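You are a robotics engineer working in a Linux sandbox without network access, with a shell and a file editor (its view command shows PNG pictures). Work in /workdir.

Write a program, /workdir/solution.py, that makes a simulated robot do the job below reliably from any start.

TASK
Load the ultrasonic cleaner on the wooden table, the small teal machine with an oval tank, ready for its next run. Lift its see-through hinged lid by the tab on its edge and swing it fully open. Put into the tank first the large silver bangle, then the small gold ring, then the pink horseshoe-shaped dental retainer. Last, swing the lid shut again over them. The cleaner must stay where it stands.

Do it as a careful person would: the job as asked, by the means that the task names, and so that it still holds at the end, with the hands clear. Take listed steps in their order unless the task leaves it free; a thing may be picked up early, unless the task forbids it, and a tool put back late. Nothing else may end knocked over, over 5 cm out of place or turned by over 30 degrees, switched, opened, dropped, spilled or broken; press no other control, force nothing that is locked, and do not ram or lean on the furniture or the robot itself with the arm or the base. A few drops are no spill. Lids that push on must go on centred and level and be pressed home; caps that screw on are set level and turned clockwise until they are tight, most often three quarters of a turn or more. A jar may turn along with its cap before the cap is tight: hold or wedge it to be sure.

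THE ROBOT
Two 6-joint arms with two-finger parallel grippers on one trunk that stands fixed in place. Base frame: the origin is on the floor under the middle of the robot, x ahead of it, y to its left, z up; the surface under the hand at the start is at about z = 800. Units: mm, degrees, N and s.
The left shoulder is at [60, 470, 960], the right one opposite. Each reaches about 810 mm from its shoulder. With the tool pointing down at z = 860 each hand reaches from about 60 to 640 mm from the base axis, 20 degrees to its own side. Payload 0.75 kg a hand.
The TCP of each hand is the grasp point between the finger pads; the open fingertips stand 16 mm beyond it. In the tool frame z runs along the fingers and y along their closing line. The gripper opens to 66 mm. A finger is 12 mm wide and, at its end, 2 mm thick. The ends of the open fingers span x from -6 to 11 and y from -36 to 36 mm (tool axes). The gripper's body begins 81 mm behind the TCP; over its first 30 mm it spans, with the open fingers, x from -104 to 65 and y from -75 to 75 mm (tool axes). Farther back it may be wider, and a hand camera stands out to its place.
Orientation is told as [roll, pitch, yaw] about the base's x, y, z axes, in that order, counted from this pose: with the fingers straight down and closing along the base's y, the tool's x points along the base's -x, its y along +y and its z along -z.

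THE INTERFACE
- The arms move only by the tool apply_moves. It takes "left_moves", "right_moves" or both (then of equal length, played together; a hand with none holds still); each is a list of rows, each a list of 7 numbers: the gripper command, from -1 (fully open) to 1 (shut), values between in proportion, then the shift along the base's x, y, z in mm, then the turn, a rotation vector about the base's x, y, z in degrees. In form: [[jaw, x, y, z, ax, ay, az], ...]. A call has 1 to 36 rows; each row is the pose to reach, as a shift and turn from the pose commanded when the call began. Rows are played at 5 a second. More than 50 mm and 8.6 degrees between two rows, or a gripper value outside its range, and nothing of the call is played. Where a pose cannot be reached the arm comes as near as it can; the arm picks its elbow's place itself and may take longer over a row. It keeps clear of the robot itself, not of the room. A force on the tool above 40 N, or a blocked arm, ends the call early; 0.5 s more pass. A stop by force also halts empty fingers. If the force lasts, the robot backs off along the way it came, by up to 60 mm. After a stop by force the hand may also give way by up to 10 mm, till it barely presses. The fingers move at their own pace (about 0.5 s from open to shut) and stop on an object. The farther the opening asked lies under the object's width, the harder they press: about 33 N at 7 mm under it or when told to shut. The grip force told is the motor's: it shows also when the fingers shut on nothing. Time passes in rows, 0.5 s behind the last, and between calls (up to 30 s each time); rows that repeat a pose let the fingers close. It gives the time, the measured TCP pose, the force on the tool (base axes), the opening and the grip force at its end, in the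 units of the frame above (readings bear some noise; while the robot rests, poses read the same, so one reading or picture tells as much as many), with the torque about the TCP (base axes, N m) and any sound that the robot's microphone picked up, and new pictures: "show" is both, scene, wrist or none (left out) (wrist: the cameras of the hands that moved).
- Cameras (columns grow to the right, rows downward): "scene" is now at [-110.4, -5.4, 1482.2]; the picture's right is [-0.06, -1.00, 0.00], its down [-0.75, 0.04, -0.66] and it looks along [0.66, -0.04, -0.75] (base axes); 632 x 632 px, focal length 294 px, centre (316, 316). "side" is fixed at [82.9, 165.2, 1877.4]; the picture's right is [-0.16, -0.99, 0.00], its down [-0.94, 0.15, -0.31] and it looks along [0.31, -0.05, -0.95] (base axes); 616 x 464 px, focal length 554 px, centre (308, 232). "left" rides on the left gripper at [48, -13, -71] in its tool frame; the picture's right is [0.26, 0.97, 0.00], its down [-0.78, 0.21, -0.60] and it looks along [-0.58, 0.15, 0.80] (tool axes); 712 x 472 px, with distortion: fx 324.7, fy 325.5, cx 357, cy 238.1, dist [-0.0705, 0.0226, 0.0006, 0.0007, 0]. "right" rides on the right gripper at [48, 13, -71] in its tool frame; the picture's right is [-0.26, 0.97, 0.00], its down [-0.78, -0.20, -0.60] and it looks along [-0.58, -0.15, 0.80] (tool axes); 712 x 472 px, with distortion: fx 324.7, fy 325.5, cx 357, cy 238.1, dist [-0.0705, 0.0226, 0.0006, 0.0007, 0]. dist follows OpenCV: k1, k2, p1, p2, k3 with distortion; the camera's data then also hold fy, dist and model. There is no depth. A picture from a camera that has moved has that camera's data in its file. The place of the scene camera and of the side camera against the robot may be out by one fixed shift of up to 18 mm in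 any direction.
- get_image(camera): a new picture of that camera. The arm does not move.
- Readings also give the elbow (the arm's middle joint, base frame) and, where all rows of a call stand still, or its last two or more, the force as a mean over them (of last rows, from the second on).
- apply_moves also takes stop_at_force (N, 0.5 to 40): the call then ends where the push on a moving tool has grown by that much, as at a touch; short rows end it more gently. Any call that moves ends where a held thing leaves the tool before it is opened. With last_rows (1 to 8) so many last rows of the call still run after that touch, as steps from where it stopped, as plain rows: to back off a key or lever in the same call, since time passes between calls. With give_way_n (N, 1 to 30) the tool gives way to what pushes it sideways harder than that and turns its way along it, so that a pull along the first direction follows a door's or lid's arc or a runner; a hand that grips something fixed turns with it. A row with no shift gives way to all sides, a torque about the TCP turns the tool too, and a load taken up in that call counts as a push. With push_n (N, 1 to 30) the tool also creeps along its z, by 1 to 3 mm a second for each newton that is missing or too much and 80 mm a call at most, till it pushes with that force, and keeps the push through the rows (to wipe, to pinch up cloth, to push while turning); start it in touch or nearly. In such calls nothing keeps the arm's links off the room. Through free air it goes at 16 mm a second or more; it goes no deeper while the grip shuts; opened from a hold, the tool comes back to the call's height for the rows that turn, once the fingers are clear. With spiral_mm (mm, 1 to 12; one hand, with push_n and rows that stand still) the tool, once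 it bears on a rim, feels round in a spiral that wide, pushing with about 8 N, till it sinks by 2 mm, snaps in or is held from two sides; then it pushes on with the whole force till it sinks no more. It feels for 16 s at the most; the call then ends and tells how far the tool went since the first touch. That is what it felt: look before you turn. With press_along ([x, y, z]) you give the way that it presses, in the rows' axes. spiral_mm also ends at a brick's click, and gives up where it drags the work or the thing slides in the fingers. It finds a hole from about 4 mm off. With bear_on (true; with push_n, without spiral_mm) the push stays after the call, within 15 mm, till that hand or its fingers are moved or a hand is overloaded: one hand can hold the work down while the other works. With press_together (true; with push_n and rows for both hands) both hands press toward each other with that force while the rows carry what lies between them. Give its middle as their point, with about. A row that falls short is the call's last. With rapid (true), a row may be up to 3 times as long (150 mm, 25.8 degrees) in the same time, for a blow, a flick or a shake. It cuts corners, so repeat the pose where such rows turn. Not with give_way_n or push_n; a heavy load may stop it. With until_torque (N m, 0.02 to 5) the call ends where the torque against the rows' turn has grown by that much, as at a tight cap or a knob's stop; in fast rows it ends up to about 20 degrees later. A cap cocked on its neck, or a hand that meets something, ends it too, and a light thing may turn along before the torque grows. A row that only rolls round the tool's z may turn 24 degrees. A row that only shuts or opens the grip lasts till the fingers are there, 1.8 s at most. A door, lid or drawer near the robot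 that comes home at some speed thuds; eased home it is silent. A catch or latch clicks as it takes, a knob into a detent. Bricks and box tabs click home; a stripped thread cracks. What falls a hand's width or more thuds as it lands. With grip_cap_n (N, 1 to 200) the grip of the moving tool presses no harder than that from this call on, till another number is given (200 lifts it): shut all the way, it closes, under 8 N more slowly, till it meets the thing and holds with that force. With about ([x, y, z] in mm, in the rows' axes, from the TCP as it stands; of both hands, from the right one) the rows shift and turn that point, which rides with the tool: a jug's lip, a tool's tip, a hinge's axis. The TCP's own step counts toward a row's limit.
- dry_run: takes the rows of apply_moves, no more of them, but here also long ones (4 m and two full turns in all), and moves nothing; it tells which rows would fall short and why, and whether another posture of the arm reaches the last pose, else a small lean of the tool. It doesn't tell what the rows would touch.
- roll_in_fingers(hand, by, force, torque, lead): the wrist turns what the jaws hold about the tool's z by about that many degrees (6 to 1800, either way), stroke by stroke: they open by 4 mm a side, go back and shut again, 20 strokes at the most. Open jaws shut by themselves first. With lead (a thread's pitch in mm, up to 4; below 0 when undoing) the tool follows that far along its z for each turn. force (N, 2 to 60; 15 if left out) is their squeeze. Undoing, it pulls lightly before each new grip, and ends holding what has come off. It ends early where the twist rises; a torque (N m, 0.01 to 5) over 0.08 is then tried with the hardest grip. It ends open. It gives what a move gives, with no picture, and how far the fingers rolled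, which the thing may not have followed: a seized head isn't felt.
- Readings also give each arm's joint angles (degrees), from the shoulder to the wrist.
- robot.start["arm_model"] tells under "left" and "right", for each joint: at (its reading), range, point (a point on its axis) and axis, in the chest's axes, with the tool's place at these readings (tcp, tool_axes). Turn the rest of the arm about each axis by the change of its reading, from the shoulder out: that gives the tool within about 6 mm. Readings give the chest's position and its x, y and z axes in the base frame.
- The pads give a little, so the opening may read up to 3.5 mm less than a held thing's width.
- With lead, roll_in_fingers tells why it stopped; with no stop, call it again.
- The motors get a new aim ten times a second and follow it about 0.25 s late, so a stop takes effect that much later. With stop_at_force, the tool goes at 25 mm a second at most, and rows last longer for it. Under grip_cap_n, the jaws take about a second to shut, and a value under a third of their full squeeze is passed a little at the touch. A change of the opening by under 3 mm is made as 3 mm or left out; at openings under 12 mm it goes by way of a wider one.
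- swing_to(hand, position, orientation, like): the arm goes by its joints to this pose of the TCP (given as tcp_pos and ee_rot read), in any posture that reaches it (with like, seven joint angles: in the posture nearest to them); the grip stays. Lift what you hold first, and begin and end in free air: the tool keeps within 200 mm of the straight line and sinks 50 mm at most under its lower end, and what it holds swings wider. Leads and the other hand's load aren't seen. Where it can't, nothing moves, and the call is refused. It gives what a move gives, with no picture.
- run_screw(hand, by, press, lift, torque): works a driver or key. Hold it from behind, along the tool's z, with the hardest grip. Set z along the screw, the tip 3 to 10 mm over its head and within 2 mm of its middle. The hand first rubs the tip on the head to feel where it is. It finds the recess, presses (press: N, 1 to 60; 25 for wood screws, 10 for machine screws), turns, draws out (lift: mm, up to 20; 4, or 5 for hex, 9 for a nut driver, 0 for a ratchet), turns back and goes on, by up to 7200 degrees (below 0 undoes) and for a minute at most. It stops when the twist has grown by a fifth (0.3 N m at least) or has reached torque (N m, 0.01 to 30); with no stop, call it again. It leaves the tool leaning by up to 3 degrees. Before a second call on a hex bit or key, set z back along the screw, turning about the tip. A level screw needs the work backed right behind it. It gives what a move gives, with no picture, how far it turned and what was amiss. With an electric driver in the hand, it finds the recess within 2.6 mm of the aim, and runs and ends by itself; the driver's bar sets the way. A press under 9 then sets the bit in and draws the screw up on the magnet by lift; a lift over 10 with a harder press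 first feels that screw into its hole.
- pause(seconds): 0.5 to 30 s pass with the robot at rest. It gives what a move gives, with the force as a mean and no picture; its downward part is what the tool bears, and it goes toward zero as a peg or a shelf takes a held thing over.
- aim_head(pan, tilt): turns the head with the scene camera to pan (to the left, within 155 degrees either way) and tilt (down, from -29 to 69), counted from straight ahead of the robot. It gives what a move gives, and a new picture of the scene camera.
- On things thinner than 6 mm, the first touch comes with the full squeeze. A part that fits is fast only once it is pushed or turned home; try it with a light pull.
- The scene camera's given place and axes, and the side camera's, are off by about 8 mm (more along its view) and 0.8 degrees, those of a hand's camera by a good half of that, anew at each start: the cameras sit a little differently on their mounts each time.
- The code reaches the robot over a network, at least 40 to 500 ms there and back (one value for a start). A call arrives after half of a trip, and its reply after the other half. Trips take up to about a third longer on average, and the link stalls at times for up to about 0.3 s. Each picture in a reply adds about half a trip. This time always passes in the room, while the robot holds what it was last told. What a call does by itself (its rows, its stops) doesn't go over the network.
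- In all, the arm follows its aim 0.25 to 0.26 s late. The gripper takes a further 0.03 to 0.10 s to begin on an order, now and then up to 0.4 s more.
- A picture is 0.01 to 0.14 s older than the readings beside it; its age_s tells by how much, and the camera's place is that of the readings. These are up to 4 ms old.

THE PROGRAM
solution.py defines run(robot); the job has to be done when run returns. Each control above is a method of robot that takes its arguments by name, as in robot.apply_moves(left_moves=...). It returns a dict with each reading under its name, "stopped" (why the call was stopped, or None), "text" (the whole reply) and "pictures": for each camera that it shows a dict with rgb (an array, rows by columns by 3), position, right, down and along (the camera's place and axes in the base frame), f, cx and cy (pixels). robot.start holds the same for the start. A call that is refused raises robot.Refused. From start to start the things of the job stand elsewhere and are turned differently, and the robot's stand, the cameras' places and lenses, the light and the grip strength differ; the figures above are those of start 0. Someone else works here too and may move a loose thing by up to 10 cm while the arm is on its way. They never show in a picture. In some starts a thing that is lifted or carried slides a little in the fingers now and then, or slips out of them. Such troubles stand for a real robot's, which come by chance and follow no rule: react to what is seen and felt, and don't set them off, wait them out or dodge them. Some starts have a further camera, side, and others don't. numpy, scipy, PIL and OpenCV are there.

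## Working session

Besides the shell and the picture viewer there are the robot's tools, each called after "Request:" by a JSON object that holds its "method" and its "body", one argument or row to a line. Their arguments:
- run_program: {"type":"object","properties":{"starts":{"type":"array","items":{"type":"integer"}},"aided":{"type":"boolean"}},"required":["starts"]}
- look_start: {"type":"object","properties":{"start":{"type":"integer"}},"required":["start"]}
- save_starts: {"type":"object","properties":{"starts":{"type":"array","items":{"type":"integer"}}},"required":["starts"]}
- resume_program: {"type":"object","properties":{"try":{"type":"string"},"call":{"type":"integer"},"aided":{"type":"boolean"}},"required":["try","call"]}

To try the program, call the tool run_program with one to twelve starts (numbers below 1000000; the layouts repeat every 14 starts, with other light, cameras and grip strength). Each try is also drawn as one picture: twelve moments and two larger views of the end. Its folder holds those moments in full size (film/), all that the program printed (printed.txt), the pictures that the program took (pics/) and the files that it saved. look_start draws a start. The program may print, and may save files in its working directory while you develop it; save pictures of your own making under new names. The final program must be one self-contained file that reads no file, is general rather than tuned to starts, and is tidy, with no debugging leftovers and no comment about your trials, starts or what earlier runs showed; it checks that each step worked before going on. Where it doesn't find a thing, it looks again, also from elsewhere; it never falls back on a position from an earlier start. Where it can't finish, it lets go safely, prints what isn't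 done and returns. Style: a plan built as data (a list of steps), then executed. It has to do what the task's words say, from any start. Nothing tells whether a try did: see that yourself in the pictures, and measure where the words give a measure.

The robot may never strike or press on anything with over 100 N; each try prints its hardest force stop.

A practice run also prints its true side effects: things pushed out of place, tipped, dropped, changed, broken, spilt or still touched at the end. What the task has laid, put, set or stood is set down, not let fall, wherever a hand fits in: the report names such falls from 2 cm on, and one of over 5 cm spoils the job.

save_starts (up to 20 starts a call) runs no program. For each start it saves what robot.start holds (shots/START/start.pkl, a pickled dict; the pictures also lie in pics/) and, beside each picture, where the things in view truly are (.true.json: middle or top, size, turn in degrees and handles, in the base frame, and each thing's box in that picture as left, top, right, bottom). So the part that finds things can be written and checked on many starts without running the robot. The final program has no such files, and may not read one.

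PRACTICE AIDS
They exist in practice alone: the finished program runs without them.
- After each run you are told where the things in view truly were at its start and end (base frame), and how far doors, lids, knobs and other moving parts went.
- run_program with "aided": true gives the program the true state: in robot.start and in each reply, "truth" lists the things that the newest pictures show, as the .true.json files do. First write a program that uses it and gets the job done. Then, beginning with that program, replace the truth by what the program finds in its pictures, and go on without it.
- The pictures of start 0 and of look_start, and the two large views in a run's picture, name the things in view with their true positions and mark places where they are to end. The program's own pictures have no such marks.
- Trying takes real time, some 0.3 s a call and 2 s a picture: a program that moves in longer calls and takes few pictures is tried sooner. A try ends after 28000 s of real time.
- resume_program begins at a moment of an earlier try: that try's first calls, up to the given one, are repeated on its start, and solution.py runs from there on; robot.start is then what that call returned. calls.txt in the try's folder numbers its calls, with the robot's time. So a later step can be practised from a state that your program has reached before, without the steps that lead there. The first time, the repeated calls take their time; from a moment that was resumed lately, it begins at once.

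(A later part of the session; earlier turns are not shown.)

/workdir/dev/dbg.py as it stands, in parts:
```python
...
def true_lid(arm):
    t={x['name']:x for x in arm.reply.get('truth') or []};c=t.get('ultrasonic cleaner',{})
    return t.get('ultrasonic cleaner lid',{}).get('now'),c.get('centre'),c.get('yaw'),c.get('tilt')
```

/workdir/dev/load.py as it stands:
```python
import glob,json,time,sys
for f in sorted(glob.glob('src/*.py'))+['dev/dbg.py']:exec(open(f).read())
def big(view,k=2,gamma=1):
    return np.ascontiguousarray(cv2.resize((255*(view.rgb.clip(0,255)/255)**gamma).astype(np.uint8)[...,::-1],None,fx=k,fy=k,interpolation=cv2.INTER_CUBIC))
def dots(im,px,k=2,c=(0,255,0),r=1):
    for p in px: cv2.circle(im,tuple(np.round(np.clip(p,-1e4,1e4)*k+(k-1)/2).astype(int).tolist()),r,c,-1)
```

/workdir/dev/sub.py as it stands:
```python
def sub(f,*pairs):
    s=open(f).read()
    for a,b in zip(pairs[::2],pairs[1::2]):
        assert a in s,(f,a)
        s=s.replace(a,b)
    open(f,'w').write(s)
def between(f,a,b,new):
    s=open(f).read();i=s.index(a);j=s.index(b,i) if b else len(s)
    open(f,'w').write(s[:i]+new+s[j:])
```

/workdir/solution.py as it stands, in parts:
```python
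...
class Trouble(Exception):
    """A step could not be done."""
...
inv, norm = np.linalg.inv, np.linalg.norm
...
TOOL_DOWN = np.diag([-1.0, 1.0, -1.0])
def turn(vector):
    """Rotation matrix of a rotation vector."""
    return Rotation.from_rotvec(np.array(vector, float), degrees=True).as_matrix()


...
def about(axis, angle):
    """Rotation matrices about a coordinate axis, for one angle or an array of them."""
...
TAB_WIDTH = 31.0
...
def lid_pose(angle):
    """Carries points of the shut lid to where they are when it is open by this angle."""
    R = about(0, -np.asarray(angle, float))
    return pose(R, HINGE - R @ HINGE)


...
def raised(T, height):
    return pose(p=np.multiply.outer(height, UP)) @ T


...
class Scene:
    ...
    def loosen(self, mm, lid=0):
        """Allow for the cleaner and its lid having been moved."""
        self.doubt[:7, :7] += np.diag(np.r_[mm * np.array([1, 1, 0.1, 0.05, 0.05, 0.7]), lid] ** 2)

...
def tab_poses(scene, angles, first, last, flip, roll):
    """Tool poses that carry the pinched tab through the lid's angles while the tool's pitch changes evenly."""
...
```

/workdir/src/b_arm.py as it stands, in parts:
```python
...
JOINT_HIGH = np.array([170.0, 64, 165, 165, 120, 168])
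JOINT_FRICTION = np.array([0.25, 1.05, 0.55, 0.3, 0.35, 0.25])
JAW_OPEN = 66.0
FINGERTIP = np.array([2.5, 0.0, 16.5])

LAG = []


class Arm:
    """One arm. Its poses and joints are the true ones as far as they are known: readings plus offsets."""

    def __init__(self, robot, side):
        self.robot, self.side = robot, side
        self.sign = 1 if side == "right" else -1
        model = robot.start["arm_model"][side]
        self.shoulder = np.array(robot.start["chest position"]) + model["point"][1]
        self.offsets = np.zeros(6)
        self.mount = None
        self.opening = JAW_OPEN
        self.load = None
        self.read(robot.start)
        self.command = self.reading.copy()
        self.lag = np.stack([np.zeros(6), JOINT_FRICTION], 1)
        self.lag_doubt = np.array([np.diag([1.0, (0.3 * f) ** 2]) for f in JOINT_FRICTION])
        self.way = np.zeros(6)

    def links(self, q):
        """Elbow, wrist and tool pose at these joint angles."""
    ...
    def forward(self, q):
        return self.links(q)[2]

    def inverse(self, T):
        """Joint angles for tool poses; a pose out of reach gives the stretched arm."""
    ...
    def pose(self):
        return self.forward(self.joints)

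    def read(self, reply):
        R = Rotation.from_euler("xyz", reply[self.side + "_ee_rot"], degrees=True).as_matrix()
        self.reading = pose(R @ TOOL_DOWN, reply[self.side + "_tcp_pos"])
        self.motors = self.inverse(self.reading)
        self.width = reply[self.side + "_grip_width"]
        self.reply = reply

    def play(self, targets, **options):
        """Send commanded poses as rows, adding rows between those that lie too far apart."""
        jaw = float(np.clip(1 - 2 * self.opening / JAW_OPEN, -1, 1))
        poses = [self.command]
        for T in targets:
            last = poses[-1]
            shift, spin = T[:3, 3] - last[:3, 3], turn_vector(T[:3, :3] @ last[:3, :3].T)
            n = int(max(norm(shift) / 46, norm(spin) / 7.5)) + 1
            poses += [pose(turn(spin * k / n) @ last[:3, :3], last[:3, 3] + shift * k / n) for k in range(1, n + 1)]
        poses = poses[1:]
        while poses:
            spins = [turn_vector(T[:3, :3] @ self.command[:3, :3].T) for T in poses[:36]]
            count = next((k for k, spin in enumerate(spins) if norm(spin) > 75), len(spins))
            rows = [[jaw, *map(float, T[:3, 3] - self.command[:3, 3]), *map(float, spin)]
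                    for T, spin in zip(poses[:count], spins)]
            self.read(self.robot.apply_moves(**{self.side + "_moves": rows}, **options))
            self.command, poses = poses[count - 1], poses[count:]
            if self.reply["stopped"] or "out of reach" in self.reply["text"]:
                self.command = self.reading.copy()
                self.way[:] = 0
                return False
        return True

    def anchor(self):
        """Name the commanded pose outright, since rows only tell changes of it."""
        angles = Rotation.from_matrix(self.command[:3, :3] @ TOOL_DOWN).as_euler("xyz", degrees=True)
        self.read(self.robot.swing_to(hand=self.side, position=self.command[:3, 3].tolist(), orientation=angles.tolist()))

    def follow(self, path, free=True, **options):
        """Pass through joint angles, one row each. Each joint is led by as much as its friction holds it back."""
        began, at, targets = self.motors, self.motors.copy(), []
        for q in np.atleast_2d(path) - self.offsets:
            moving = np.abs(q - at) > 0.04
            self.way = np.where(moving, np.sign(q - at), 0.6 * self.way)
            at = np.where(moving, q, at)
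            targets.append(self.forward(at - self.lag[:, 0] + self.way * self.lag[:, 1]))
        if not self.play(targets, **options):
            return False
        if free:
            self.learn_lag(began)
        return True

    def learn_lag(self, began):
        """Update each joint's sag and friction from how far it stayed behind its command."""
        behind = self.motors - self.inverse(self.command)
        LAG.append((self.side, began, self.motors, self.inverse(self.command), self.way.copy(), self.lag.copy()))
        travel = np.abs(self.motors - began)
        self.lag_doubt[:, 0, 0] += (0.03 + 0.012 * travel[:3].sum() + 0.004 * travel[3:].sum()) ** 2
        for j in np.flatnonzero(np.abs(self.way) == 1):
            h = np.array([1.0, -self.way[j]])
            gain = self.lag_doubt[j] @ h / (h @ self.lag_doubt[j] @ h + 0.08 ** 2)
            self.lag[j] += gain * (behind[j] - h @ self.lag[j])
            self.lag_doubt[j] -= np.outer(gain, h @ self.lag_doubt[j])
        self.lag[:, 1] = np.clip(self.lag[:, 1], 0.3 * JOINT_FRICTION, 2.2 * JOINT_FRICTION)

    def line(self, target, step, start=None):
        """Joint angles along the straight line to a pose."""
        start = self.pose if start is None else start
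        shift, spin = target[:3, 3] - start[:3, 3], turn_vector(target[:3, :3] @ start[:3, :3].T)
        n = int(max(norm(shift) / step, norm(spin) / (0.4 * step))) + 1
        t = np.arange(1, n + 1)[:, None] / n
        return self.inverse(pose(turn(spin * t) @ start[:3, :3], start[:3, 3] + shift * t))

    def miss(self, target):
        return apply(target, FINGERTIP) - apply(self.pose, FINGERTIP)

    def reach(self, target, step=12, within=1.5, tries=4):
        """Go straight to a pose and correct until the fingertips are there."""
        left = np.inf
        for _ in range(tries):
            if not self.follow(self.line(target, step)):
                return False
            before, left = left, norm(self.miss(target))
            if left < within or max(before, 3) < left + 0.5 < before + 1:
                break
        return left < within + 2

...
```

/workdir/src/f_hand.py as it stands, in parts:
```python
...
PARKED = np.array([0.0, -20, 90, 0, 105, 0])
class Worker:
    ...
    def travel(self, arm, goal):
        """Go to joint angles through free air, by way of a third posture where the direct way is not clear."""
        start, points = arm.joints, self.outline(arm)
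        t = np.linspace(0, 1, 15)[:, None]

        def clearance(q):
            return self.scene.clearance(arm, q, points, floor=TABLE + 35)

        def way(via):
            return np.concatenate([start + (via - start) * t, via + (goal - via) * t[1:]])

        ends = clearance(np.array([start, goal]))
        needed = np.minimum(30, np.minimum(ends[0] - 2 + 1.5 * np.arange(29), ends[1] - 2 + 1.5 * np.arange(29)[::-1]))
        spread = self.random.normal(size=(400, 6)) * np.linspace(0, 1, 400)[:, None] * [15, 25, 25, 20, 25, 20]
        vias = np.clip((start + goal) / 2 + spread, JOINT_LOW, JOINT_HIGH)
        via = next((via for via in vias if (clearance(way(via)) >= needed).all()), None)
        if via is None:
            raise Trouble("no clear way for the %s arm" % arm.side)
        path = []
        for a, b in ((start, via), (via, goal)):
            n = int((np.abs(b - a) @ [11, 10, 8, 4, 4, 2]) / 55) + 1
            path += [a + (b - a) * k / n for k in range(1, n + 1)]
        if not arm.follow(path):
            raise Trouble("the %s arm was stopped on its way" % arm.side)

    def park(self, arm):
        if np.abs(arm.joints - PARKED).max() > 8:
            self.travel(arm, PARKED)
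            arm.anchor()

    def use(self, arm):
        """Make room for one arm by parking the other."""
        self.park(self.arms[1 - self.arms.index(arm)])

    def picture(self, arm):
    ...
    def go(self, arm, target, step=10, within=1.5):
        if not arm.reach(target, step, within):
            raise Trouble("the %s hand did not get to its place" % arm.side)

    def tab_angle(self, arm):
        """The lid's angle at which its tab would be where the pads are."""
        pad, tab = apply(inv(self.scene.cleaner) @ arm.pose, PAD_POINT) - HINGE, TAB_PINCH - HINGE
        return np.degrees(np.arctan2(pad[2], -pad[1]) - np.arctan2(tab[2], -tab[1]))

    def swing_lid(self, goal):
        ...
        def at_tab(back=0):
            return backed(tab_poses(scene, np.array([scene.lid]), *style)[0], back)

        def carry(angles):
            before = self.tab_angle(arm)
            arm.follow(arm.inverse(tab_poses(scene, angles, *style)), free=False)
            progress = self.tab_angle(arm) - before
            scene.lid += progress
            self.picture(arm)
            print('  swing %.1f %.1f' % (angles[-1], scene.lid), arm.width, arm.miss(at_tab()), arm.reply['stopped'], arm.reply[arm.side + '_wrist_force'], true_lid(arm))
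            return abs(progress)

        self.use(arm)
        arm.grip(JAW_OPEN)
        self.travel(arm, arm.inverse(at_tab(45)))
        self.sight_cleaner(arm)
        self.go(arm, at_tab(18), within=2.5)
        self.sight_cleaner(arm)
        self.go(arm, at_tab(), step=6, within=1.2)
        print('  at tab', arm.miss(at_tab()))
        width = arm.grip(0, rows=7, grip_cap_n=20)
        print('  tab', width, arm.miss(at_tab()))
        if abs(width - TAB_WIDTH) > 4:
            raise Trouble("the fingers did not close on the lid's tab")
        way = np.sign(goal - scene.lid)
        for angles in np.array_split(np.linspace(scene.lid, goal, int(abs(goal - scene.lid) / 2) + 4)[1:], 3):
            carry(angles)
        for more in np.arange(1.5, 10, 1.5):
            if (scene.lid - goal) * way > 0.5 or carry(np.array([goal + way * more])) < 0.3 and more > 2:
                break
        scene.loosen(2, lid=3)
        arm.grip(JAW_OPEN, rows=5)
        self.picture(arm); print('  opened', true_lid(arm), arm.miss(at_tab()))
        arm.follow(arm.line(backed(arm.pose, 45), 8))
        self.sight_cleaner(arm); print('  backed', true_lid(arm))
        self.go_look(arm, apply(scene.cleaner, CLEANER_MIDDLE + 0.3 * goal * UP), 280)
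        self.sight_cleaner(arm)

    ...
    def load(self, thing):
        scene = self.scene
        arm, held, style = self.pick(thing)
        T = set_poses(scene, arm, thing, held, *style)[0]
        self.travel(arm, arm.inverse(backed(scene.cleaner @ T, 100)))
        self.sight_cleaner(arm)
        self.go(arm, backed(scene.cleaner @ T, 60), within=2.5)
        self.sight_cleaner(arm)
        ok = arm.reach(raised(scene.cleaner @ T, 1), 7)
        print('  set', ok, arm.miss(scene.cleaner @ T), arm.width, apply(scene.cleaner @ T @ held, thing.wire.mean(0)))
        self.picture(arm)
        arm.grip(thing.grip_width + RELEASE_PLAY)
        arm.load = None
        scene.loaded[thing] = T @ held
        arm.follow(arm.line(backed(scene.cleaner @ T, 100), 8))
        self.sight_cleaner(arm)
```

```bash
cd /workdir && cat > dev/lagfit.py <<'E'
exec(open('dev/load.py').read())
np.set_printoptions(precision=2,suppress=True,linewidth=220)
class Rb: pass
rb=Rb();rb.start=pickle.load(open('shots/0/start.pkl','rb'))
arms={s:Arm(rb,s) for s in('left','right')}
def lever(arm,q):
    # d z / d q of elbow, wrist, tool
    f=lambda q:(lambda e,w,T:np.array([e[2],w[2],T[2,3]]))(*arm.links(q))
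    return np.stack([(f(q+0.01*e)-f(q))/0.01*57.3/1000 for e in np.eye(6)])
for r in sys.argv[1:]:
    L=pickle.load(open(f'runs/{r}/lag.pkl','rb'))
    for side in arms:
        D=[d for d in L if d[0]==side]
        if r.endswith('start0') and side=='right': D=D[:22]
        print(r,side,len(D))
        for j in range(6):
            A=[];y=[];mv=[]
            for s,b,m,c,w,lag in D:
                if abs(w[j])==1 and abs(m[j]-b[j])>0.4 and np.sign(m[j]-b[j])==w[j]:
                    lv=lever(arms[side],m)[j]
                    A.append([-w[j],1,-lv[2]]);y.append(m[j]-c[j]);mv.append(np.abs(m-b).max())
            A=np.array(A);y=np.array(y);mv=np.array(mv)
            if len(y)<6: continue
            sh=mv<15
            x=np.linalg.lstsq(np.r_[A,np.diag([.01,.01,.03])],np.r_[y,0,0,0],rcond=None)[0];res=y-A@x
            print('  j',j+1,'f %.2f c %.2f g %.2f'%tuple(x),'n',len(y),'rms short %.2f long %.2f'%(res[sh].std() if sh.any() else 0,res[~sh].std()),'f long-short %.2f'%((res*A[:,0])[~sh].mean()-(res*A[:,0])[sh].mean()))
E
OMP_NUM_THREADS=1 python3 dev/lagfit.py 009_start12 009_start0 2>&1 | grep -v Warn
```

```text
009_start12 left 30
  j 1 f 0.26 c 0.08 g 0.00 n 21 rms short 0.14 long 0.37 f long-short 0.22
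  j 2 f 1.18 c -0.06 g 2.66 n 23 rms short 0.37 long 0.52 f long-short 0.25
  j 3 f 0.37 c -6.63 g 21.44 n 26 rms short 0.42 long 1.51 f long-short -0.16
  j 4 f 0.27 c -0.14 g 2.32 n 18 rms short 0.22 long 0.52 f long-short 0.32
  j 5 f 0.02 c 0.63 g -12.10 n 29 rms short 0.46 long 1.20 f long-short -0.54
  j 6 f 0.09 c 0.11 g 0.00 n 21 rms short 0.14 long 0.35 f long-short -0.01
009_start12 right 31
  j 1 f 0.23 c 0.06 g 0.00 n 15 rms short 0.08 long 0.16 f long-short 0.14
  j 2 f 1.03 c -0.50 g 3.57 n 20 rms short 0.23 long 0.34 f long-short -0.26
  j 3 f 0.46 c 0.26 g 0.88 n 25 rms short 0.29 long 0.24 f long-short 0.13
  j 4 f 0.16 c 0.00 g -0.82 n 12 rms short 0.09 long 0.10 f long-short -0.02
  j 5 f 0.32 c -0.08 g -0.45 n 28 rms short 0.33 long 0.19 f long-short -0.02
  j 6 f 0.19 c -0.08 g 0.00 n 18 rms short 0.22 long 0.21 f long-short 0.04
009_start0 left 18
  j 1 f 0.15 c -0.02 g 0.00 n 13 rms short 0.06 long 0.07 f long-short -0.06
  j 2 f 1.22 c -0.89 g 4.57 n 14 rms short 0.23 long 0.10 f long-short -0.05
  j 3 f 0.44 c -0.53 g 2.39 n 15 rms short 0.21 long 0.16 f long-short 0.04
  j 4 f 0.14 c -0.01 g 1.09 n 11 rms short 0.04 long 0.11 f long-short -0.03
  j 5 f 0.22 c 0.13 g -3.01 n 14 rms short 0.21 long 0.14 f long-short -0.02
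  j 6 f 0.16 c -0.12 g 0.00 n 13 rms short 0.21 long 0.20 f long-short -0.03
009_start0 right 22
  j 1 f 0.18 c -0.02 g 0.00 n 15 rms short 0.07 long 0.11 f long-short 0.02
  j 2 f 1.13 c -0.27 g 3.15 n 18 rms short 0.20 long 0.20 f long-short -0.02
  j 3 f 0.25 c -0.31 g 2.19 n 16 rms short 0.20 long 0.33 f long-short 0.23
  j 4 f 0.15 c 0.01 g 0.86 n 13 rms short 0.11 long 0.16 f long-short -0.07
  j 5 f 0.23 c -0.05 g 2.26 n 21 rms short 0.28 long 0.29 f long-short 0.01
  j 6 f 0.24 c 0.01 g 0.00 n 18 rms short 0.24 long 0.14 f long-short 0.01
```

```bash
cd /workdir && cat > /tmp/ed.py <<'E'
exec(open('dev/sub.py').read())
sub('src/b_arm.py',
"JOINT_FRICTION = np.array([0.25, 1.05, 0.55, 0.3, 0.35, 0.25])\n",
"JOINT_FRICTION = np.array([0.21, 1.14, 0.46, 0.19, 0.27, 0.2])\nJOINT_SLACK = np.array([0.04, 0.05, 0.06, 0.15, 0.1, 0.3])\n",
"np.diag([1.0, (0.3 * f) ** 2])","np.diag([0.5 ** 2, (0.2 * f) ** 2])",
"""            if self.reply["stopped"] or "out of reach" in self.reply["text"]:
                self.command = self.reading.copy()
                self.way[:] = 0
                return False
""","""            if self.reply.get("sound"): print('   sound', self.reply['sound'])
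            if self.reply["stopped"] or "out of reach" in self.reply["text"]:
                print('   STOP', self.reply['stopped'], self.reply['text'][:200])
                self.anchor()
                return False
""")
between('src/b_arm.py','    def anchor(self):','    def line(self','''    def anchor(self):
        """Command the present pose outright, since rows only tell changes of the commanded pose."""
        self.way[:] = 0
        self.command = self.lead(self.motors)
        angles = Rotation.from_matrix(self.command[:3, :3] @ TOOL_DOWN).as_euler("xyz", degrees=True)
        self.read(self.robot.swing_to(hand=self.side, position=self.command[:3, 3].tolist(), orientation=angles.tolist(),
                                      like=list(self.reply[self.side + "_joint angles"])))

    def sag(self, q):
        """How far gravity takes each joint past its command."""
        elbow, _, T = self.links(q)
        outward = about(2, self.sign * q[0])[:, 0]
        levers = (T[:3, 3] - [self.shoulder, elbow]) @ outward
        return np.r_[0, levers * [0.0034, 0.0018] - [0.4, 0.2], 0, 0, 0]

    def lead(self, q):
        """The pose to command for these motor angles: each joint is led by as much as holds it back."""
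        return self.forward(q - self.sag(q) - self.lag[:, 0] + self.way * self.lag[:, 1])

    def follow(self, path, learn=True, **options):
        """Pass through joint angles, one row each."""
        began, at, targets = self.motors, self.motors.copy(), []
        for q in np.atleast_2d(path) - self.offsets:
            moving = np.abs(q - at) > JOINT_SLACK
            self.way = np.where(moving, np.sign(q - at), 0.7 * self.way)
            at = np.where(moving, q, at)
            targets.append(self.lead(at))
        if not self.play(targets, **options):
            return False
        if learn:
            self.learn_lag(began, at)
        return True

    def learn_lag(self, began, goal):
        """Update each joint's bias and friction from how far it stayed behind its command."""
        behind = self.motors - self.inverse(self.command) - self.sag(self.motors)
        LAG.append((self.side, began, self.motors, self.inverse(self.command) + self.sag(self.motors), self.way.copy(), self.lag.copy()))
        travel = np.abs(self.motors - began)
        stuck = (travel < 0.3 * np.abs(goal - began)) & (travel < 0.1)
        self.lag_doubt[:, 0, 0] += (0.07 + 0.002 * travel.sum()) ** 2
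        for j in np.flatnonzero(np.abs(self.way) == 1):
            h = np.array([1.0, -self.way[j]])
            gain = self.lag_doubt[j] @ h / (h @ self.lag_doubt[j] @ h + (0.06 + 0.001 * travel.sum()) ** 2)
            self.lag[j] += gain * (behind[j] - 0.1 * stuck[j] * self.way[j] - h @ self.lag[j])
            self.lag_doubt[j] -= np.outer(gain, h @ self.lag_doubt[j])
        self.lag[:, 1] = np.clip(self.lag[:, 1], 0.6 * JOINT_FRICTION, 1.7 * JOINT_FRICTION)

''')
between('src/b_arm.py','    def reach(self',None,'''    def reach(self, target, step=12, within=1.5, tries=6):
        """Go straight to a pose and correct until the fingertips are there. Gives the distance that is left."""
        for _ in range(tries):
            if not self.follow(self.line(target, step)):
                return np.inf
            left = norm(self.miss(target))
            print('      reach %.1f' % left)
            if left < within:
                break
        return left

    def grip(self, opening, rows=3, **options):
        """Move the fingers, with the joints at ease where they stand."""
        self.opening, self.way[:] = opening, 0
        self.play([self.lead(self.motors)] * rows, **options)
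        return self.width
''')
sub('src/b_arm.py',"""        t = np.arange(1, n + 1)[:, None] / n
        return self.inverse(pose(turn(spin * t) @ start[:3, :3], start[:3, 3] + shift * t))""",
"""        t = easing(n)
        return self.inverse(pose(turn(spin * t) @ start[:3, :3], start[:3, 3] + shift * t))""",
"LAG = []\n",'''LAG = []


def easing(n):
    """Shares of a way for n even steps, the last of them split so that the arm comes to rest softly."""
    return np.r_[1:n, [n - 0.35] * (n > 1), n][:, None] / n
''')
sub('src/f_hand.py',"""        path = []
        for a, b in ((start, via), (via, goal)):
            n = int((np.abs(b - a) @ [11, 10, 8, 4, 4, 2]) / 55) + 1
            path += [a + (b - a) * k / n for k in range(1, n + 1)]
        if not arm.follow(path):""","""        path = [a + (b - a) * easing(int(np.abs(b - a) @ [11, 10, 8, 4, 4, 2] / 55) + 1)
                for a, b in ((start, via), (via, goal))]
        ending = goal - (goal - path[1][-2] if len(path[1]) > 1 else 0) * np.array([[0.35], [0.0]])
        if not arm.follow(np.concatenate([path[0], path[1][:-1], ending])):""",
"""            self.travel(arm, PARKED)
            arm.anchor()
""","""            self.travel(arm, PARKED)
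""",
"""        if not arm.reach(target, step, within):
""","""        if arm.reach(target, step, within) > 2.5 * within:
""",
"free=False","learn=False",
"ok = arm.reach(raised(scene.cleaner @ T, 1), 7)","ok = arm.reach(raised(scene.cleaner @ T, 1), 7, 2, 2)",
"within=2.5","within=3.5")
between('src/f_hand.py','        def carry(angles):','        self.use(arm)','')
between('src/f_hand.py','        width = arm.grip(0, rows=7, grip_cap_n=20)','        scene.loosen(2, lid=3)','''        width = arm.grip(0, rows=7, grip_cap_n=28)
        print('  tab', width, arm.miss(at_tab()))
        if abs(width - TAB_WIDTH) > 4:
            raise Trouble("the fingers did not close on the lid's tab")
        unloaded, start = arm.lag.copy(), scene.lid
        way = np.sign(goal - start)
        count = int(abs(goal - start) / 10) + 1
        for end in [*np.linspace(start, goal, count + 1)[1:], goal + way]:
            before = self.tab_angle(arm)
            arm.lag_doubt[:, 0, 0] += 0.1 ** 2
            moved = arm.follow(arm.inverse(tab_poses(scene, np.linspace(scene.lid, end, 5)[1:], *style)))
            scene.lid += self.tab_angle(arm) - before
            self.picture(arm)
            print('  swing %.1f %.1f' % (end, scene.lid), arm.width, inv(lid_pose(scene.lid))[:3,:3] @ inv(scene.cleaner)[:3,:3] @ arm.miss(at_tab()), arm.reply[arm.side + '_wrist_force'], true_lid(arm))
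            if not moved or abs(arm.width - TAB_WIDTH) > 4:
                break
        arm.lag = unloaded
        arm.grip(0, rows=2)
''')
sub('src/f_hand.py',"arm.grip(JAW_OPEN, rows=5)","arm.grip(JAW_OPEN, rows=4)")
E
python3 /tmp/ed.py && cat src/*.py dev/dbg.py dev/e5.py > solution.py && python3 -c "
import pickle;s=pickle.load(open('shots/0/start.pkl','rb'));print(list(s))"
```

```text
['stopped', 'text', 'time_s', 'left_tcp_pos', 'left_ee_rot', 'left_wrist_force', 'left_ft_torque', 'left_grip_width', 'left_gripper_force', 'left_joint angles', 'left_elbow', 'right_tcp_pos', 'right_ee_rot', 'right_wrist_force', 'right_ft_torque', 'right_grip_width', 'right_gripper_force', 'right_joint angles', 'right_elbow', 'chest position', 'chest axes', 'head pan, tilt', 'pictures', 'arm_model']
```

Request:
{"method": "run_program", "body": {
  "starts": [1,2,3,6],
  "aided": true
}}

```text
start 1: the program ran to its end; ended at 102 s after 41 calls; force stops 0; side effects: none; picture: runs/010_start1/film.png
truly, at the start (base frame, mm): ultrasonic cleaner lid middle [511.0, -34.0, 914.0], turned to -0.0 degrees (shut 0.0, open 100.0); silver bangle middle [311.0, -177.0, 803.0], turned 178.0 degrees; ultrasonic cleaner middle [498.0, -34.0, 855.0], turned -90.0 degrees; gold ring middle [373.0, -177.0, 802.0], turned 90.0 degrees; dental retainer middle [347.0, 196.0, 805.0], turned -60.0 degrees; ultrasonic start button middle [433.0, -79.0, 859.0], slid to -0.0 (shut 0.0, open 4.0)
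truly, at the end (base frame, mm): ultrasonic cleaner lid middle [511.0, -34.0, 914.0], turned to -0.0 degrees (shut 0.0, open 100.0); silver bangle middle [311.0, -177.0, 803.0], turned 178.0 degrees; ultrasonic cleaner middle [498.0, -34.0, 855.0], turned -90.0 degrees; gold ring middle [373.0, -177.0, 802.0], turned 90.0 degrees; dental retainer middle [347.0, 196.0, 805.0], turned -60.0 degrees; ultrasonic start button middle [433.0, -79.0, 859.0], slid to -0.0 (shut 0.0, open 4.0); ultrasonic cleaner plug middle [660.0, -20.0, 821.0], turned 0.0 degrees; ultrasonic cleaner cord middle [642.0, -111.0, 813.0]
truly, parts that move: ultrasonic cleaner lid turns from 0 (shut) to 100 (open) degrees: -0 at the start, -0 to -0 on the way, -0 at the end; ultrasonic start button slides from 0 (shut) to 4 (open) mm: -0 at the start, -0 to -0 on the way, -0 at the end
mount left 0.9891143675275177 [-10.1   0.7   6.4] [ 0.2 -0.2 -0.2]
  sight left share 0.91 n 386 lid -0.0 0.92 [11.6 -2.7  5.3] [-0.7 -3.7  1.2]
  sight left share 0.92 n 345 lid -0.1 0.97 [-2.2  1.3 -0.1] [0.2 0.5 0.2]
mount right 0.9832570693072151 [-2.3 -4.  -2.1] [-0.2 -0.   0. ]
  sight right share 0.89 n 331 lid -0.5 0.98 [-5.4  5.6  0.9] [ 3.  -0.   4.3]
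  sight right share 0.96 n 358 lid 0.1 0.96 [-0.8 -1.   0.7] [0.5 0.1 0.3]
tab plan right [29.8 58.2 -0.7  0.2] 45
  sight right share 0.85 n 376 lid -0.5 0.73 [-0.9 -0.1  2.1] [ 0.1 -0.1  0.1]
      reach 2.9
  sight right share 0.85 n 410 lid -0.5 0.78 [-0.1  0.3  0.3] [-0.1 -0.1 -0.1]
      reach 2.6
      reach 1.6
      reach 1.8
      reach 1.9
      reach 2.2
      reach 3.0
TROUBLE the right hand did not get to its place [None, None]

start 2: the program ran to its end; ended at 397 s after 190 calls; force stops 0; side effects: none; picture: runs/010_start2/film.png
truly, at the start (base frame, mm): ultrasonic cleaner lid middle [467.0, 48.0, 914.0], turned to -0.0 degrees (shut 0.0, open 100.0); silver bangle middle [328.0, -210.0, 803.0], turned -174.0 degrees; ultrasonic cleaner middle [454.0, 47.0, 855.0], turned -85.0 degrees; gold ring middle [492.0, -87.0, 802.0], turned -147.0 degrees; dental retainer middle [487.0, 220.0, 805.0], turned -54.0 degrees; ultrasonic start button middle [394.0, -4.0, 859.0], slid to -0.0 (shut 0.0, open 4.0)
truly, at the end (base frame, mm): ultrasonic cleaner lid middle [468.0, 47.0, 914.0], turned to 0.0 degrees (shut 0.0, open 100.0); silver bangle middle [477.0, 21.0, 863.0], turned 52.0 degrees; ultrasonic cleaner middle [455.0, 46.0, 855.0], turned -86.0 degrees; gold ring middle [494.0, -82.0, 802.0], turned -146.0 degrees; dental retainer middle [471.0, 78.0, 865.0], turned 13.0 degrees
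truly, parts that move: ultrasonic cleaner lid turns from 0 (shut) to 100 (open) degrees: -0 at the start, -0 to 99.9 on the way, 0 at the end; ultrasonic start button slides from 0 (shut) to 4 (open) mm: -0 at the start, -0 to -0 on the way, -0 at the end
98.5 0.00 [-0.  -0.8 -0.3] [ 1.3 -0.6 -0.4]
      reach 3.4
      reach 1.6
  set 1.5980844012955935 [ 0.8 -1.3 -0.6] 0.0 [488.2  25.7 874.4]
  sight right share 0.87 n 211 lid 98.5 0.00 [ 0.6 -0.2  0.2] [-0.6  0.7  0.3]
pick plan dental retainer left [ 74.    0.5  -8.9 200.    1.4 -12.7 -31.4   5.5   0.1] 37
      reach 2.7
      reach 1.4
   touch -1.0 [-1.7  0.8 -0.4] [-14.1, 8.2, 0.9]
   touch 1.5 [-1.3  0.6 -1.3] [9.6, -2.5, 9.9]
   touch 4.0 [-1.5  0.5 -3.7] [10.3, -3.4, 13.3]
  grip 10.2 10.2 None
  sight left share 0.83 n 190 lid 98.5 0.00 [-0.9 -1.7 -1.1] [-0.8 -0.2  0.3]
      reach 2.6
  sight left share 0.85 n 109 lid 98.4 0.00 [-0.2 -0.6  0.5] [-0.1 -0.2  0.1]
      reach 1.2
  set 1.210857769189933 [-0.   0.1 -2.2] 9.9 [472.8  85.8 870.2]
  sight left share 0.86 n 203 lid 98.4 0.00 [-0.5  0.3 -0.3] [-0.2 -0.3  0.1]
tab plan left [59.7 44.3 -0.1  0. ] 36
  sight left share 0.78 n 381 lid 100.8 0.53 [-0.9  1.5  0.2] [ 0.2  0.2 -0.2]
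      reach 1.2
  sight left share 0.78 n 402 lid 100.8 0.51 [ 0.3 -0.4 -0.8] [ 0.   0.3 -0. ]
      reach 2.1
      reach 4.6
      reach 5.6
      reach 1.0
  at tab [-1.   0.4 -0.1]
  tab 31.5 [-0.6 -0.1  2.8]
  swing 89.9 89.9 31.6 [-0.2 -3.3 -0.7] [20.0, -24.9, 5.6] (89.1, [457.0, 47.0, 855.0], -85.0, 0)
  swing 79.9 79.5 31.6 [ 0.4 -3.3 -0. ] [17.3, -24.5, 2.1] (77.7, [457.0, 47.0, 855.0], -85.0, 0)
  swing 70.0 70.6 31.6 [ 0.  -1.1  0.3] [15.2, -21.2, 1.0] (69.7, [456.0, 47.0, 856.0], -85.0, 1)
  swing 60.0 60.0 31.5 [0.8 0.6 1.2] [15.1, -22.1, -0.1] (58.5, [455.0, 47.0, 856.0], -85.0, 1)
  swing 50.0 50.3 31.5 [-0.4  2.7  1.5] [10.5, -16.5, -0.1] (48.9, [454.0, 46.0, 857.0], -86.0, 2)
  swing 40.0 40.8 31.4 [-1.  -1.   1.9] [10.9, -18.6, -0.3] (37.6, [455.0, 46.0, 856.0], -86.0, 1)
  swing 30.0 30.7 31.4 [-0.9  0.6  2.4] [4.1, -5.3, 3.6] (27.6, [454.0, 46.0, 856.0], -86.0, 2)
  swing 20.0 21.8 31.4 [-0.4  0.1  3. ] [3.4, -5.0, 4.6] (18.0, [454.0, 46.0, 857.0], -86.0, 2)
  swing 10.0 12.0 31.4 [-1.1  0.2  3.5] [4.6, -5.4, 4.8] (8.1, [453.0, 46.0, 857.0], -86.0, 2)
  swing 0.0 4.2 31.5 [-1.3 -0.7  3.4] [4.6, -8.7, 9.4] (-0.0, [453.0, 46.0, 857.0], -86.0, 2)
  swing -1.0 4.1 31.4 [-1.2 -0.6  3.4] [4.8, -7.3, 13.1] (-0.0, [453.0, 46.0, 857.0], -86.0, 2)
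  opened (0.0, [455.0, 46.0, 855.0], -86.0, 0) [-1.2  1.2  3.2]
  sight left share 0.79 n 378 lid 0.8 0.61 [ 2.6 -1.3  2.3] [ 0.3 -0.1 -1.3]
  backed (0.0, [455.0, 46.0, 855.0], -86.0, 0)
  sight left share 0.94 n 353 lid -0.3 0.93 [ 0.5 -0.3 -1.1] [0.2 0.2 0.2]

start 3: the program ran to its end; ended at 246 s after 111 calls; force stops 1, the hardest at 40 N; side effects: gold ring was dropped, not set down; gold ring was let fall 9 cm into its place; picture: runs/010_start3/film.png
truly, at the start (base frame, mm): ultrasonic cleaner lid middle [508.0, 1.0, 914.0], turned to -0.0 degrees (shut 0.0, open 100.0); silver bangle middle [302.0, -181.0, 803.0], turned -11.0 degrees; ultrasonic cleaner middle [501.0, 12.0, 855.0], turned -147.0 degrees; gold ring middle [431.0, -200.0, 802.0], turned -127.0 degrees; dental retainer middle [314.0, 211.0, 805.0], turned 135.0 degrees; ultrasonic start button middle [428.0, 42.0, 859.0], slid to -0.0 (shut 0.0, open 4.0); ultrasonic cleaner cord middle [590.0, -106.0, 814.0]
truly, at the end (base frame, mm): ultrasonic cleaner lid middle [551.0, -68.0, 978.0], turned to 99.8 degrees (shut 0.0, open 100.0); silver bangle middle [481.0, -24.0, 863.0], turned -10.0 degrees; ultrasonic cleaner middle [502.0, 9.0, 855.0], turned -147.0 degrees; gold ring middle [443.0, -208.0, 802.0], turned -96.0 degrees; dental retainer middle [314.0, 211.0, 805.0], turned 135.0 degrees; ultrasonic cleaner cord middle [590.0, -108.0, 814.0]; ultrasonic start button middle [429.0, 39.0, 859.0], slid to -0.0 (shut 0.0, open 4.0); ultrasonic cleaner plug middle [660.0, -22.0, 821.0], turned 1.0 degrees
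truly, parts that move: ultrasonic cleaner lid turns from 0 (shut) to 100 (open) degrees: -0 at the start, -0 to 100 on the way, 99.8 at the end; ultrasonic start button slides from 0 (shut) to 4 (open) mm: -0 at the start, -0 to -0 on the way, -0 at the end
 -7.6] (55.2, [501.0, 12.0, 855.0], -147.0, 0)
  swing 63.6 61.2 31.4 [ 0.  -0.6 -6.3] [-14.7, 14.7, -7.6] (64.0, [501.0, 12.0, 855.0], -147.0, 0)
  swing 72.7 69.6 31.5 [ 0.2 -0.8 -6.7] [-16.1, 17.6, -6.8] (72.5, [501.0, 12.0, 855.0], -147.0, 0)
  swing 81.8 78.8 31.5 [ 0.4 -0.8 -6.9] [-19.2, 19.0, -8.5] (81.9, [501.0, 12.0, 855.0], -147.0, 0)
  swing 90.9 87.3 31.4 [-0.1 -0.7 -7.4] [-23.1, 22.8, -11.7] (90.5, [501.0, 12.0, 855.0], -147.0, 0)
   STOP stopped in row 4 (left hand): the force on the tool passed its limit at 40 N (the readings are from after the stop); the commanded pose is now the measured one time_s: 134.0
left_tcp_pos: [554.7, -64.9, 1055.7]
left_ee_rot: [-5.7, -58.7, -51.0]
left_wrist_force: [15.3, -14.5, 7.8]
left_ft_torque: [0.57, 0.23, 0.02]
left_grip_width: 31.5
left_gripper_force: 2
  swing 100.0 97.1 31.5 [ 0.3  0.5 -7.6] [-20.3, 18.5, -12.5] (100.0, [502.0, 10.0, 855.0], -147.0, 0)
  opened (99.8, [502.0, 9.0, 855.0], -147.0, 0) [-4.2  7.  -3. ]
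  sight left share 0.77 n 184 lid 99.4 0.77 [-0.4  2.  -0.7] [-0.7  0.1 -0. ]
  backed (99.8, [502.0, 9.0, 855.0], -147.0, 0)
  sight left share 0.92 n 357 lid 99.3 0.94 [ 2.9  1.1 -0.5] [-1.3 -0.1 -0.1]
pick plan silver bangle right [ 83.5   0.4 -11.  107.2   2.  -14.8  35.4   3.7   1.5] 57
      reach 1.5
      reach 2.2
      reach 0.9
   touch -1.0 [-0.3 -0.6  0.5] [2.0, 2.3, 6.5]
   touch 1.5 [-0.  -0.4 -1.6] [-3.9, -3.3, 7.5]
   touch 4.0 [-0.  -0.4 -4.1] [-2.7, -2.7, 11.9]
  grip 7.2 7.2 None
  sight right share 0.85 n 147 lid 99.5 0.00 [1.7 0.2 0.7] [ 0.1 -0.8 -0.1]
      reach 2.4
  sight right share 0.98 n 165 lid 99.5 0.00 [-0.4 -0.4  0.5] [ 0.3 -0.8  0.3]
      reach 7.5
      reach 5.7
  set 5.725699410702249 [2.1 2.1 3.9] 7.2 [480.9 -20.8 873.1]
  sight right share 0.90 n 171 lid 99.6 0.00 [ 0. -0.  0.] [ 0.3 -0.3  0.2]
pick plan gold ring right [159.2  -0.4 -10.1 108.1   4.5 -16.2  12.7 -11.4   3.3] 80
      reach 4.7
      reach 1.6
      reach 1.5
   touch -1.0 [-1.1 -1.6 -1.1] [2.3, 1.4, 3.7]
   touch 1.5 [ 0.1 -1.2 -1.3] [-7.8, -3.7, 3.3]
   touch 4.0 [-0.3 -1.1 -3.7] [-5.0, -3.2, 8.9]
  grip 21.7 21.7 None
   STOP stopped in row 8 (right hand): the held thing left the tool; the commanded pose is now the measured one time_s: 244.8
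left_tcp_pos: [312.0, 465.2, 1169.3]
left_ee_rot: [-2.5, -6.5, 1.3]
left_wrist_force: [3.3, -0.7, 5.5]
left_ft_torque: [0.02, 0.32, -0.01]
left_grip_width: 65.5
left_gripper_force: 0.1
l
TROUBLE the right arm was stopped on its way [None, None]

start 6: the program ran to its end; ended at 314 s after 143 calls; force stops 2, the hardest at 40 N; side effects: ultrasonic lid is still touched; gold ring was let fall 2 cm into its place; picture: runs/010_start6/film.png
truly, at the start (base frame, mm): ultrasonic cleaner lid middle [496.0, 64.0, 915.0], turned to -0.0 degrees (shut 0.0, open 100.0); silver bangle middle [531.0, -194.0, 803.0], turned -53.0 degrees; ultrasonic cleaner middle [497.0, 51.0, 856.0], turned -1.0 degrees; gold ring middle [442.0, -73.0, 802.0], turned -171.0 degrees; dental retainer middle [573.0, 205.0, 805.0], turned -53.0 degrees; ultrasonic start button middle [540.0, -15.0, 861.0], slid to -0.0 (shut 0.0, open 4.0); ultrasonic cleaner cord middle [565.0, 90.0, 809.0]
truly, at the end (base frame, mm): ultrasonic cleaner lid middle [479.0, 58.0, 916.0], turned to -0.0 degrees (shut 0.0, open 100.0); silver bangle middle [507.0, 61.0, 865.0], turned 23.0 degrees; ultrasonic cleaner middle [479.0, 46.0, 856.0], turned -2.0 degrees; gold ring middle [438.0, 68.0, 864.0], turned 177.0 degrees; dental retainer middle [460.0, 76.0, 924.0], turned 57.0 degrees; ultrasonic start button middle [521.0, -21.0, 859.0], slid to -0.0 (shut 0.0, open 4.0); ultrasonic cleaner cord middle [551.0, 87.0, 810.0]; ultrasonic cleaner plug middle [612.0, 148.0, 821.0], turned -14.0 degrees
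truly, parts that move: ultrasonic cleaner lid turns from 0 (shut) to 100 (open) degrees: -0 at the start, -0 to 69.8 on the way, -0 at the end; ultrasonic start button slides from 0 (shut) to 4 (open) mm: -0 at the start, -0 to -0 on the way, -0 at the end
4 -1.  -1. ] [-13.5, -11.2, 3.2]
   touch 4.0 [-0.1 -0.7 -2.2] [3.1, 3.6, 6.2]
  grip 6.3 6.3 None
  sight right share 0.29 n 63 lid 9.1 0.34 [ 2.1  9.7 -5.2] [ 2.  -0.4 -1.6]
      reach 3.5
  sight right share 0.32 n 55 lid 15.9 0.32 [10.9  7.2 -6.2] [ 0.8  2.8 -3.3]
      reach 2.3
      reach 1.9
  set 1.9268173557039177 [-0.3 -0.3 -2.9] 6.3 [529.1  61.7 873.9]
  sight right share 0.24 n 60 lid 7.9 0.31 [ 4.7 10.5  0.4] [ 3.5 -2.6  1.8]
pick plan gold ring right [175.2   0.7  22.9  22.4   9.1   8.7 -43.   17.4   0.9] 268
      reach 6.2
      reach 5.2
      reach 2.4
      reach 2.6
      reach 1.5
   touch -1.0 [-1.9 -1.2 -0.5] [-3.9, -3.2, 4.0]
   touch 1.5 [-0.8 -0.8 -1.7] [15.4, 9.4, 9.2]
   touch 4.0 [-1.  -0.7 -4.3] [-3.2, -3.9, 9.6]
  grip 22.3 22.3 None
  sight right share 0.22 n 102 lid 11.7 0.18 [ 2.3  3.8 -1.5] [0.4 1.2 2.2]
      reach 2.1
  sight right share 0.48 n 168 lid 9.3 0.16 [-4.4  8.   1.3] [-1.1  1.7 -8.5]
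      reach 30.0
      reach 23.2
  set 23.24035722486834 [ -4.8  -0.4 -23.7] 22.3 [462.   92.  869.7]
  sight right share 0.64 n 228 lid 10.4 0.11 [-10.3  -7.3   0.3] [-1.6  0.2  2.5]
pick plan dental retainer left [127.5  -0.4   3.2 133.  -13.8   0.9 -30.3  10.4   2.6] 217
      reach 1.2
      reach 1.6
      reach 2.3
      reach 3.2
      reach 3.5
      reach 0.5
   touch -1.0 [ 1.  -0.5 -0.3] [-6.1, 4.1, 3.4]
   touch 1.5 [ 0.   0.3 -1.1] [0.4, -0.6, 4.6]
   touch 4.0 [-1.5 -0.3 -2.9] [5.1, -2.9, 5.0]
  grip 10.1 10.1 None
  sight left share 0.34 n 61 lid 12.8 0.37 [15.  -3.8  1.2] [-8.2 -2.9 -2.4]
      reach 2.1
  sight left share 0.45 n 73 lid 9.6 0.44 [-33.4   1.   -7.2] [1.6 8.7 9.3]
   STOP stopped in row 12 (left hand): the force on the tool passed its limit at 40 N (the readings are from after the stop); the commanded pose is now the measured one time_s: 288.0
left_tcp_pos: [448.0, 79.6, 931.6]
left_ee_rot: [-1.7, 8.8, 90.9]
left_wrist_force: [-8.6, 7.6, -3.8]
left_ft_torque: [-0.25, -0.3, 0.06]
left_grip_width: 10.1
left_gripper_force: 18.4
l
  set inf [-20.7  -7.7 -40.7] 10.1 [466.4  73.4 887.6]
  sight left share 0.95 n 161 lid 7.2 0.94 [15.1  2.3 -2.4] [-1.   1.5  1.9]
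tab plan left [-28.9 -74.   -0.5  -0.5] 29
  sight left share 0.83 n 189 lid 7.6 0.83 [-5.1 -3.4 -4.3] [ 6.4 -1.  -0.4]
      reach 2.7
  sight left share 0.80 n 209 lid 4.0 0.80 [-0.4 -4.4  3.4] [ 2.  -0.6  0.2]
      reach 1.1
  at tab [ 0.6 -0.9 -0.3]
  tab 0.4 [-0.   0.8 -0.1]
TROUBLE the fingers did not close on the lid's tab [None, None]
```

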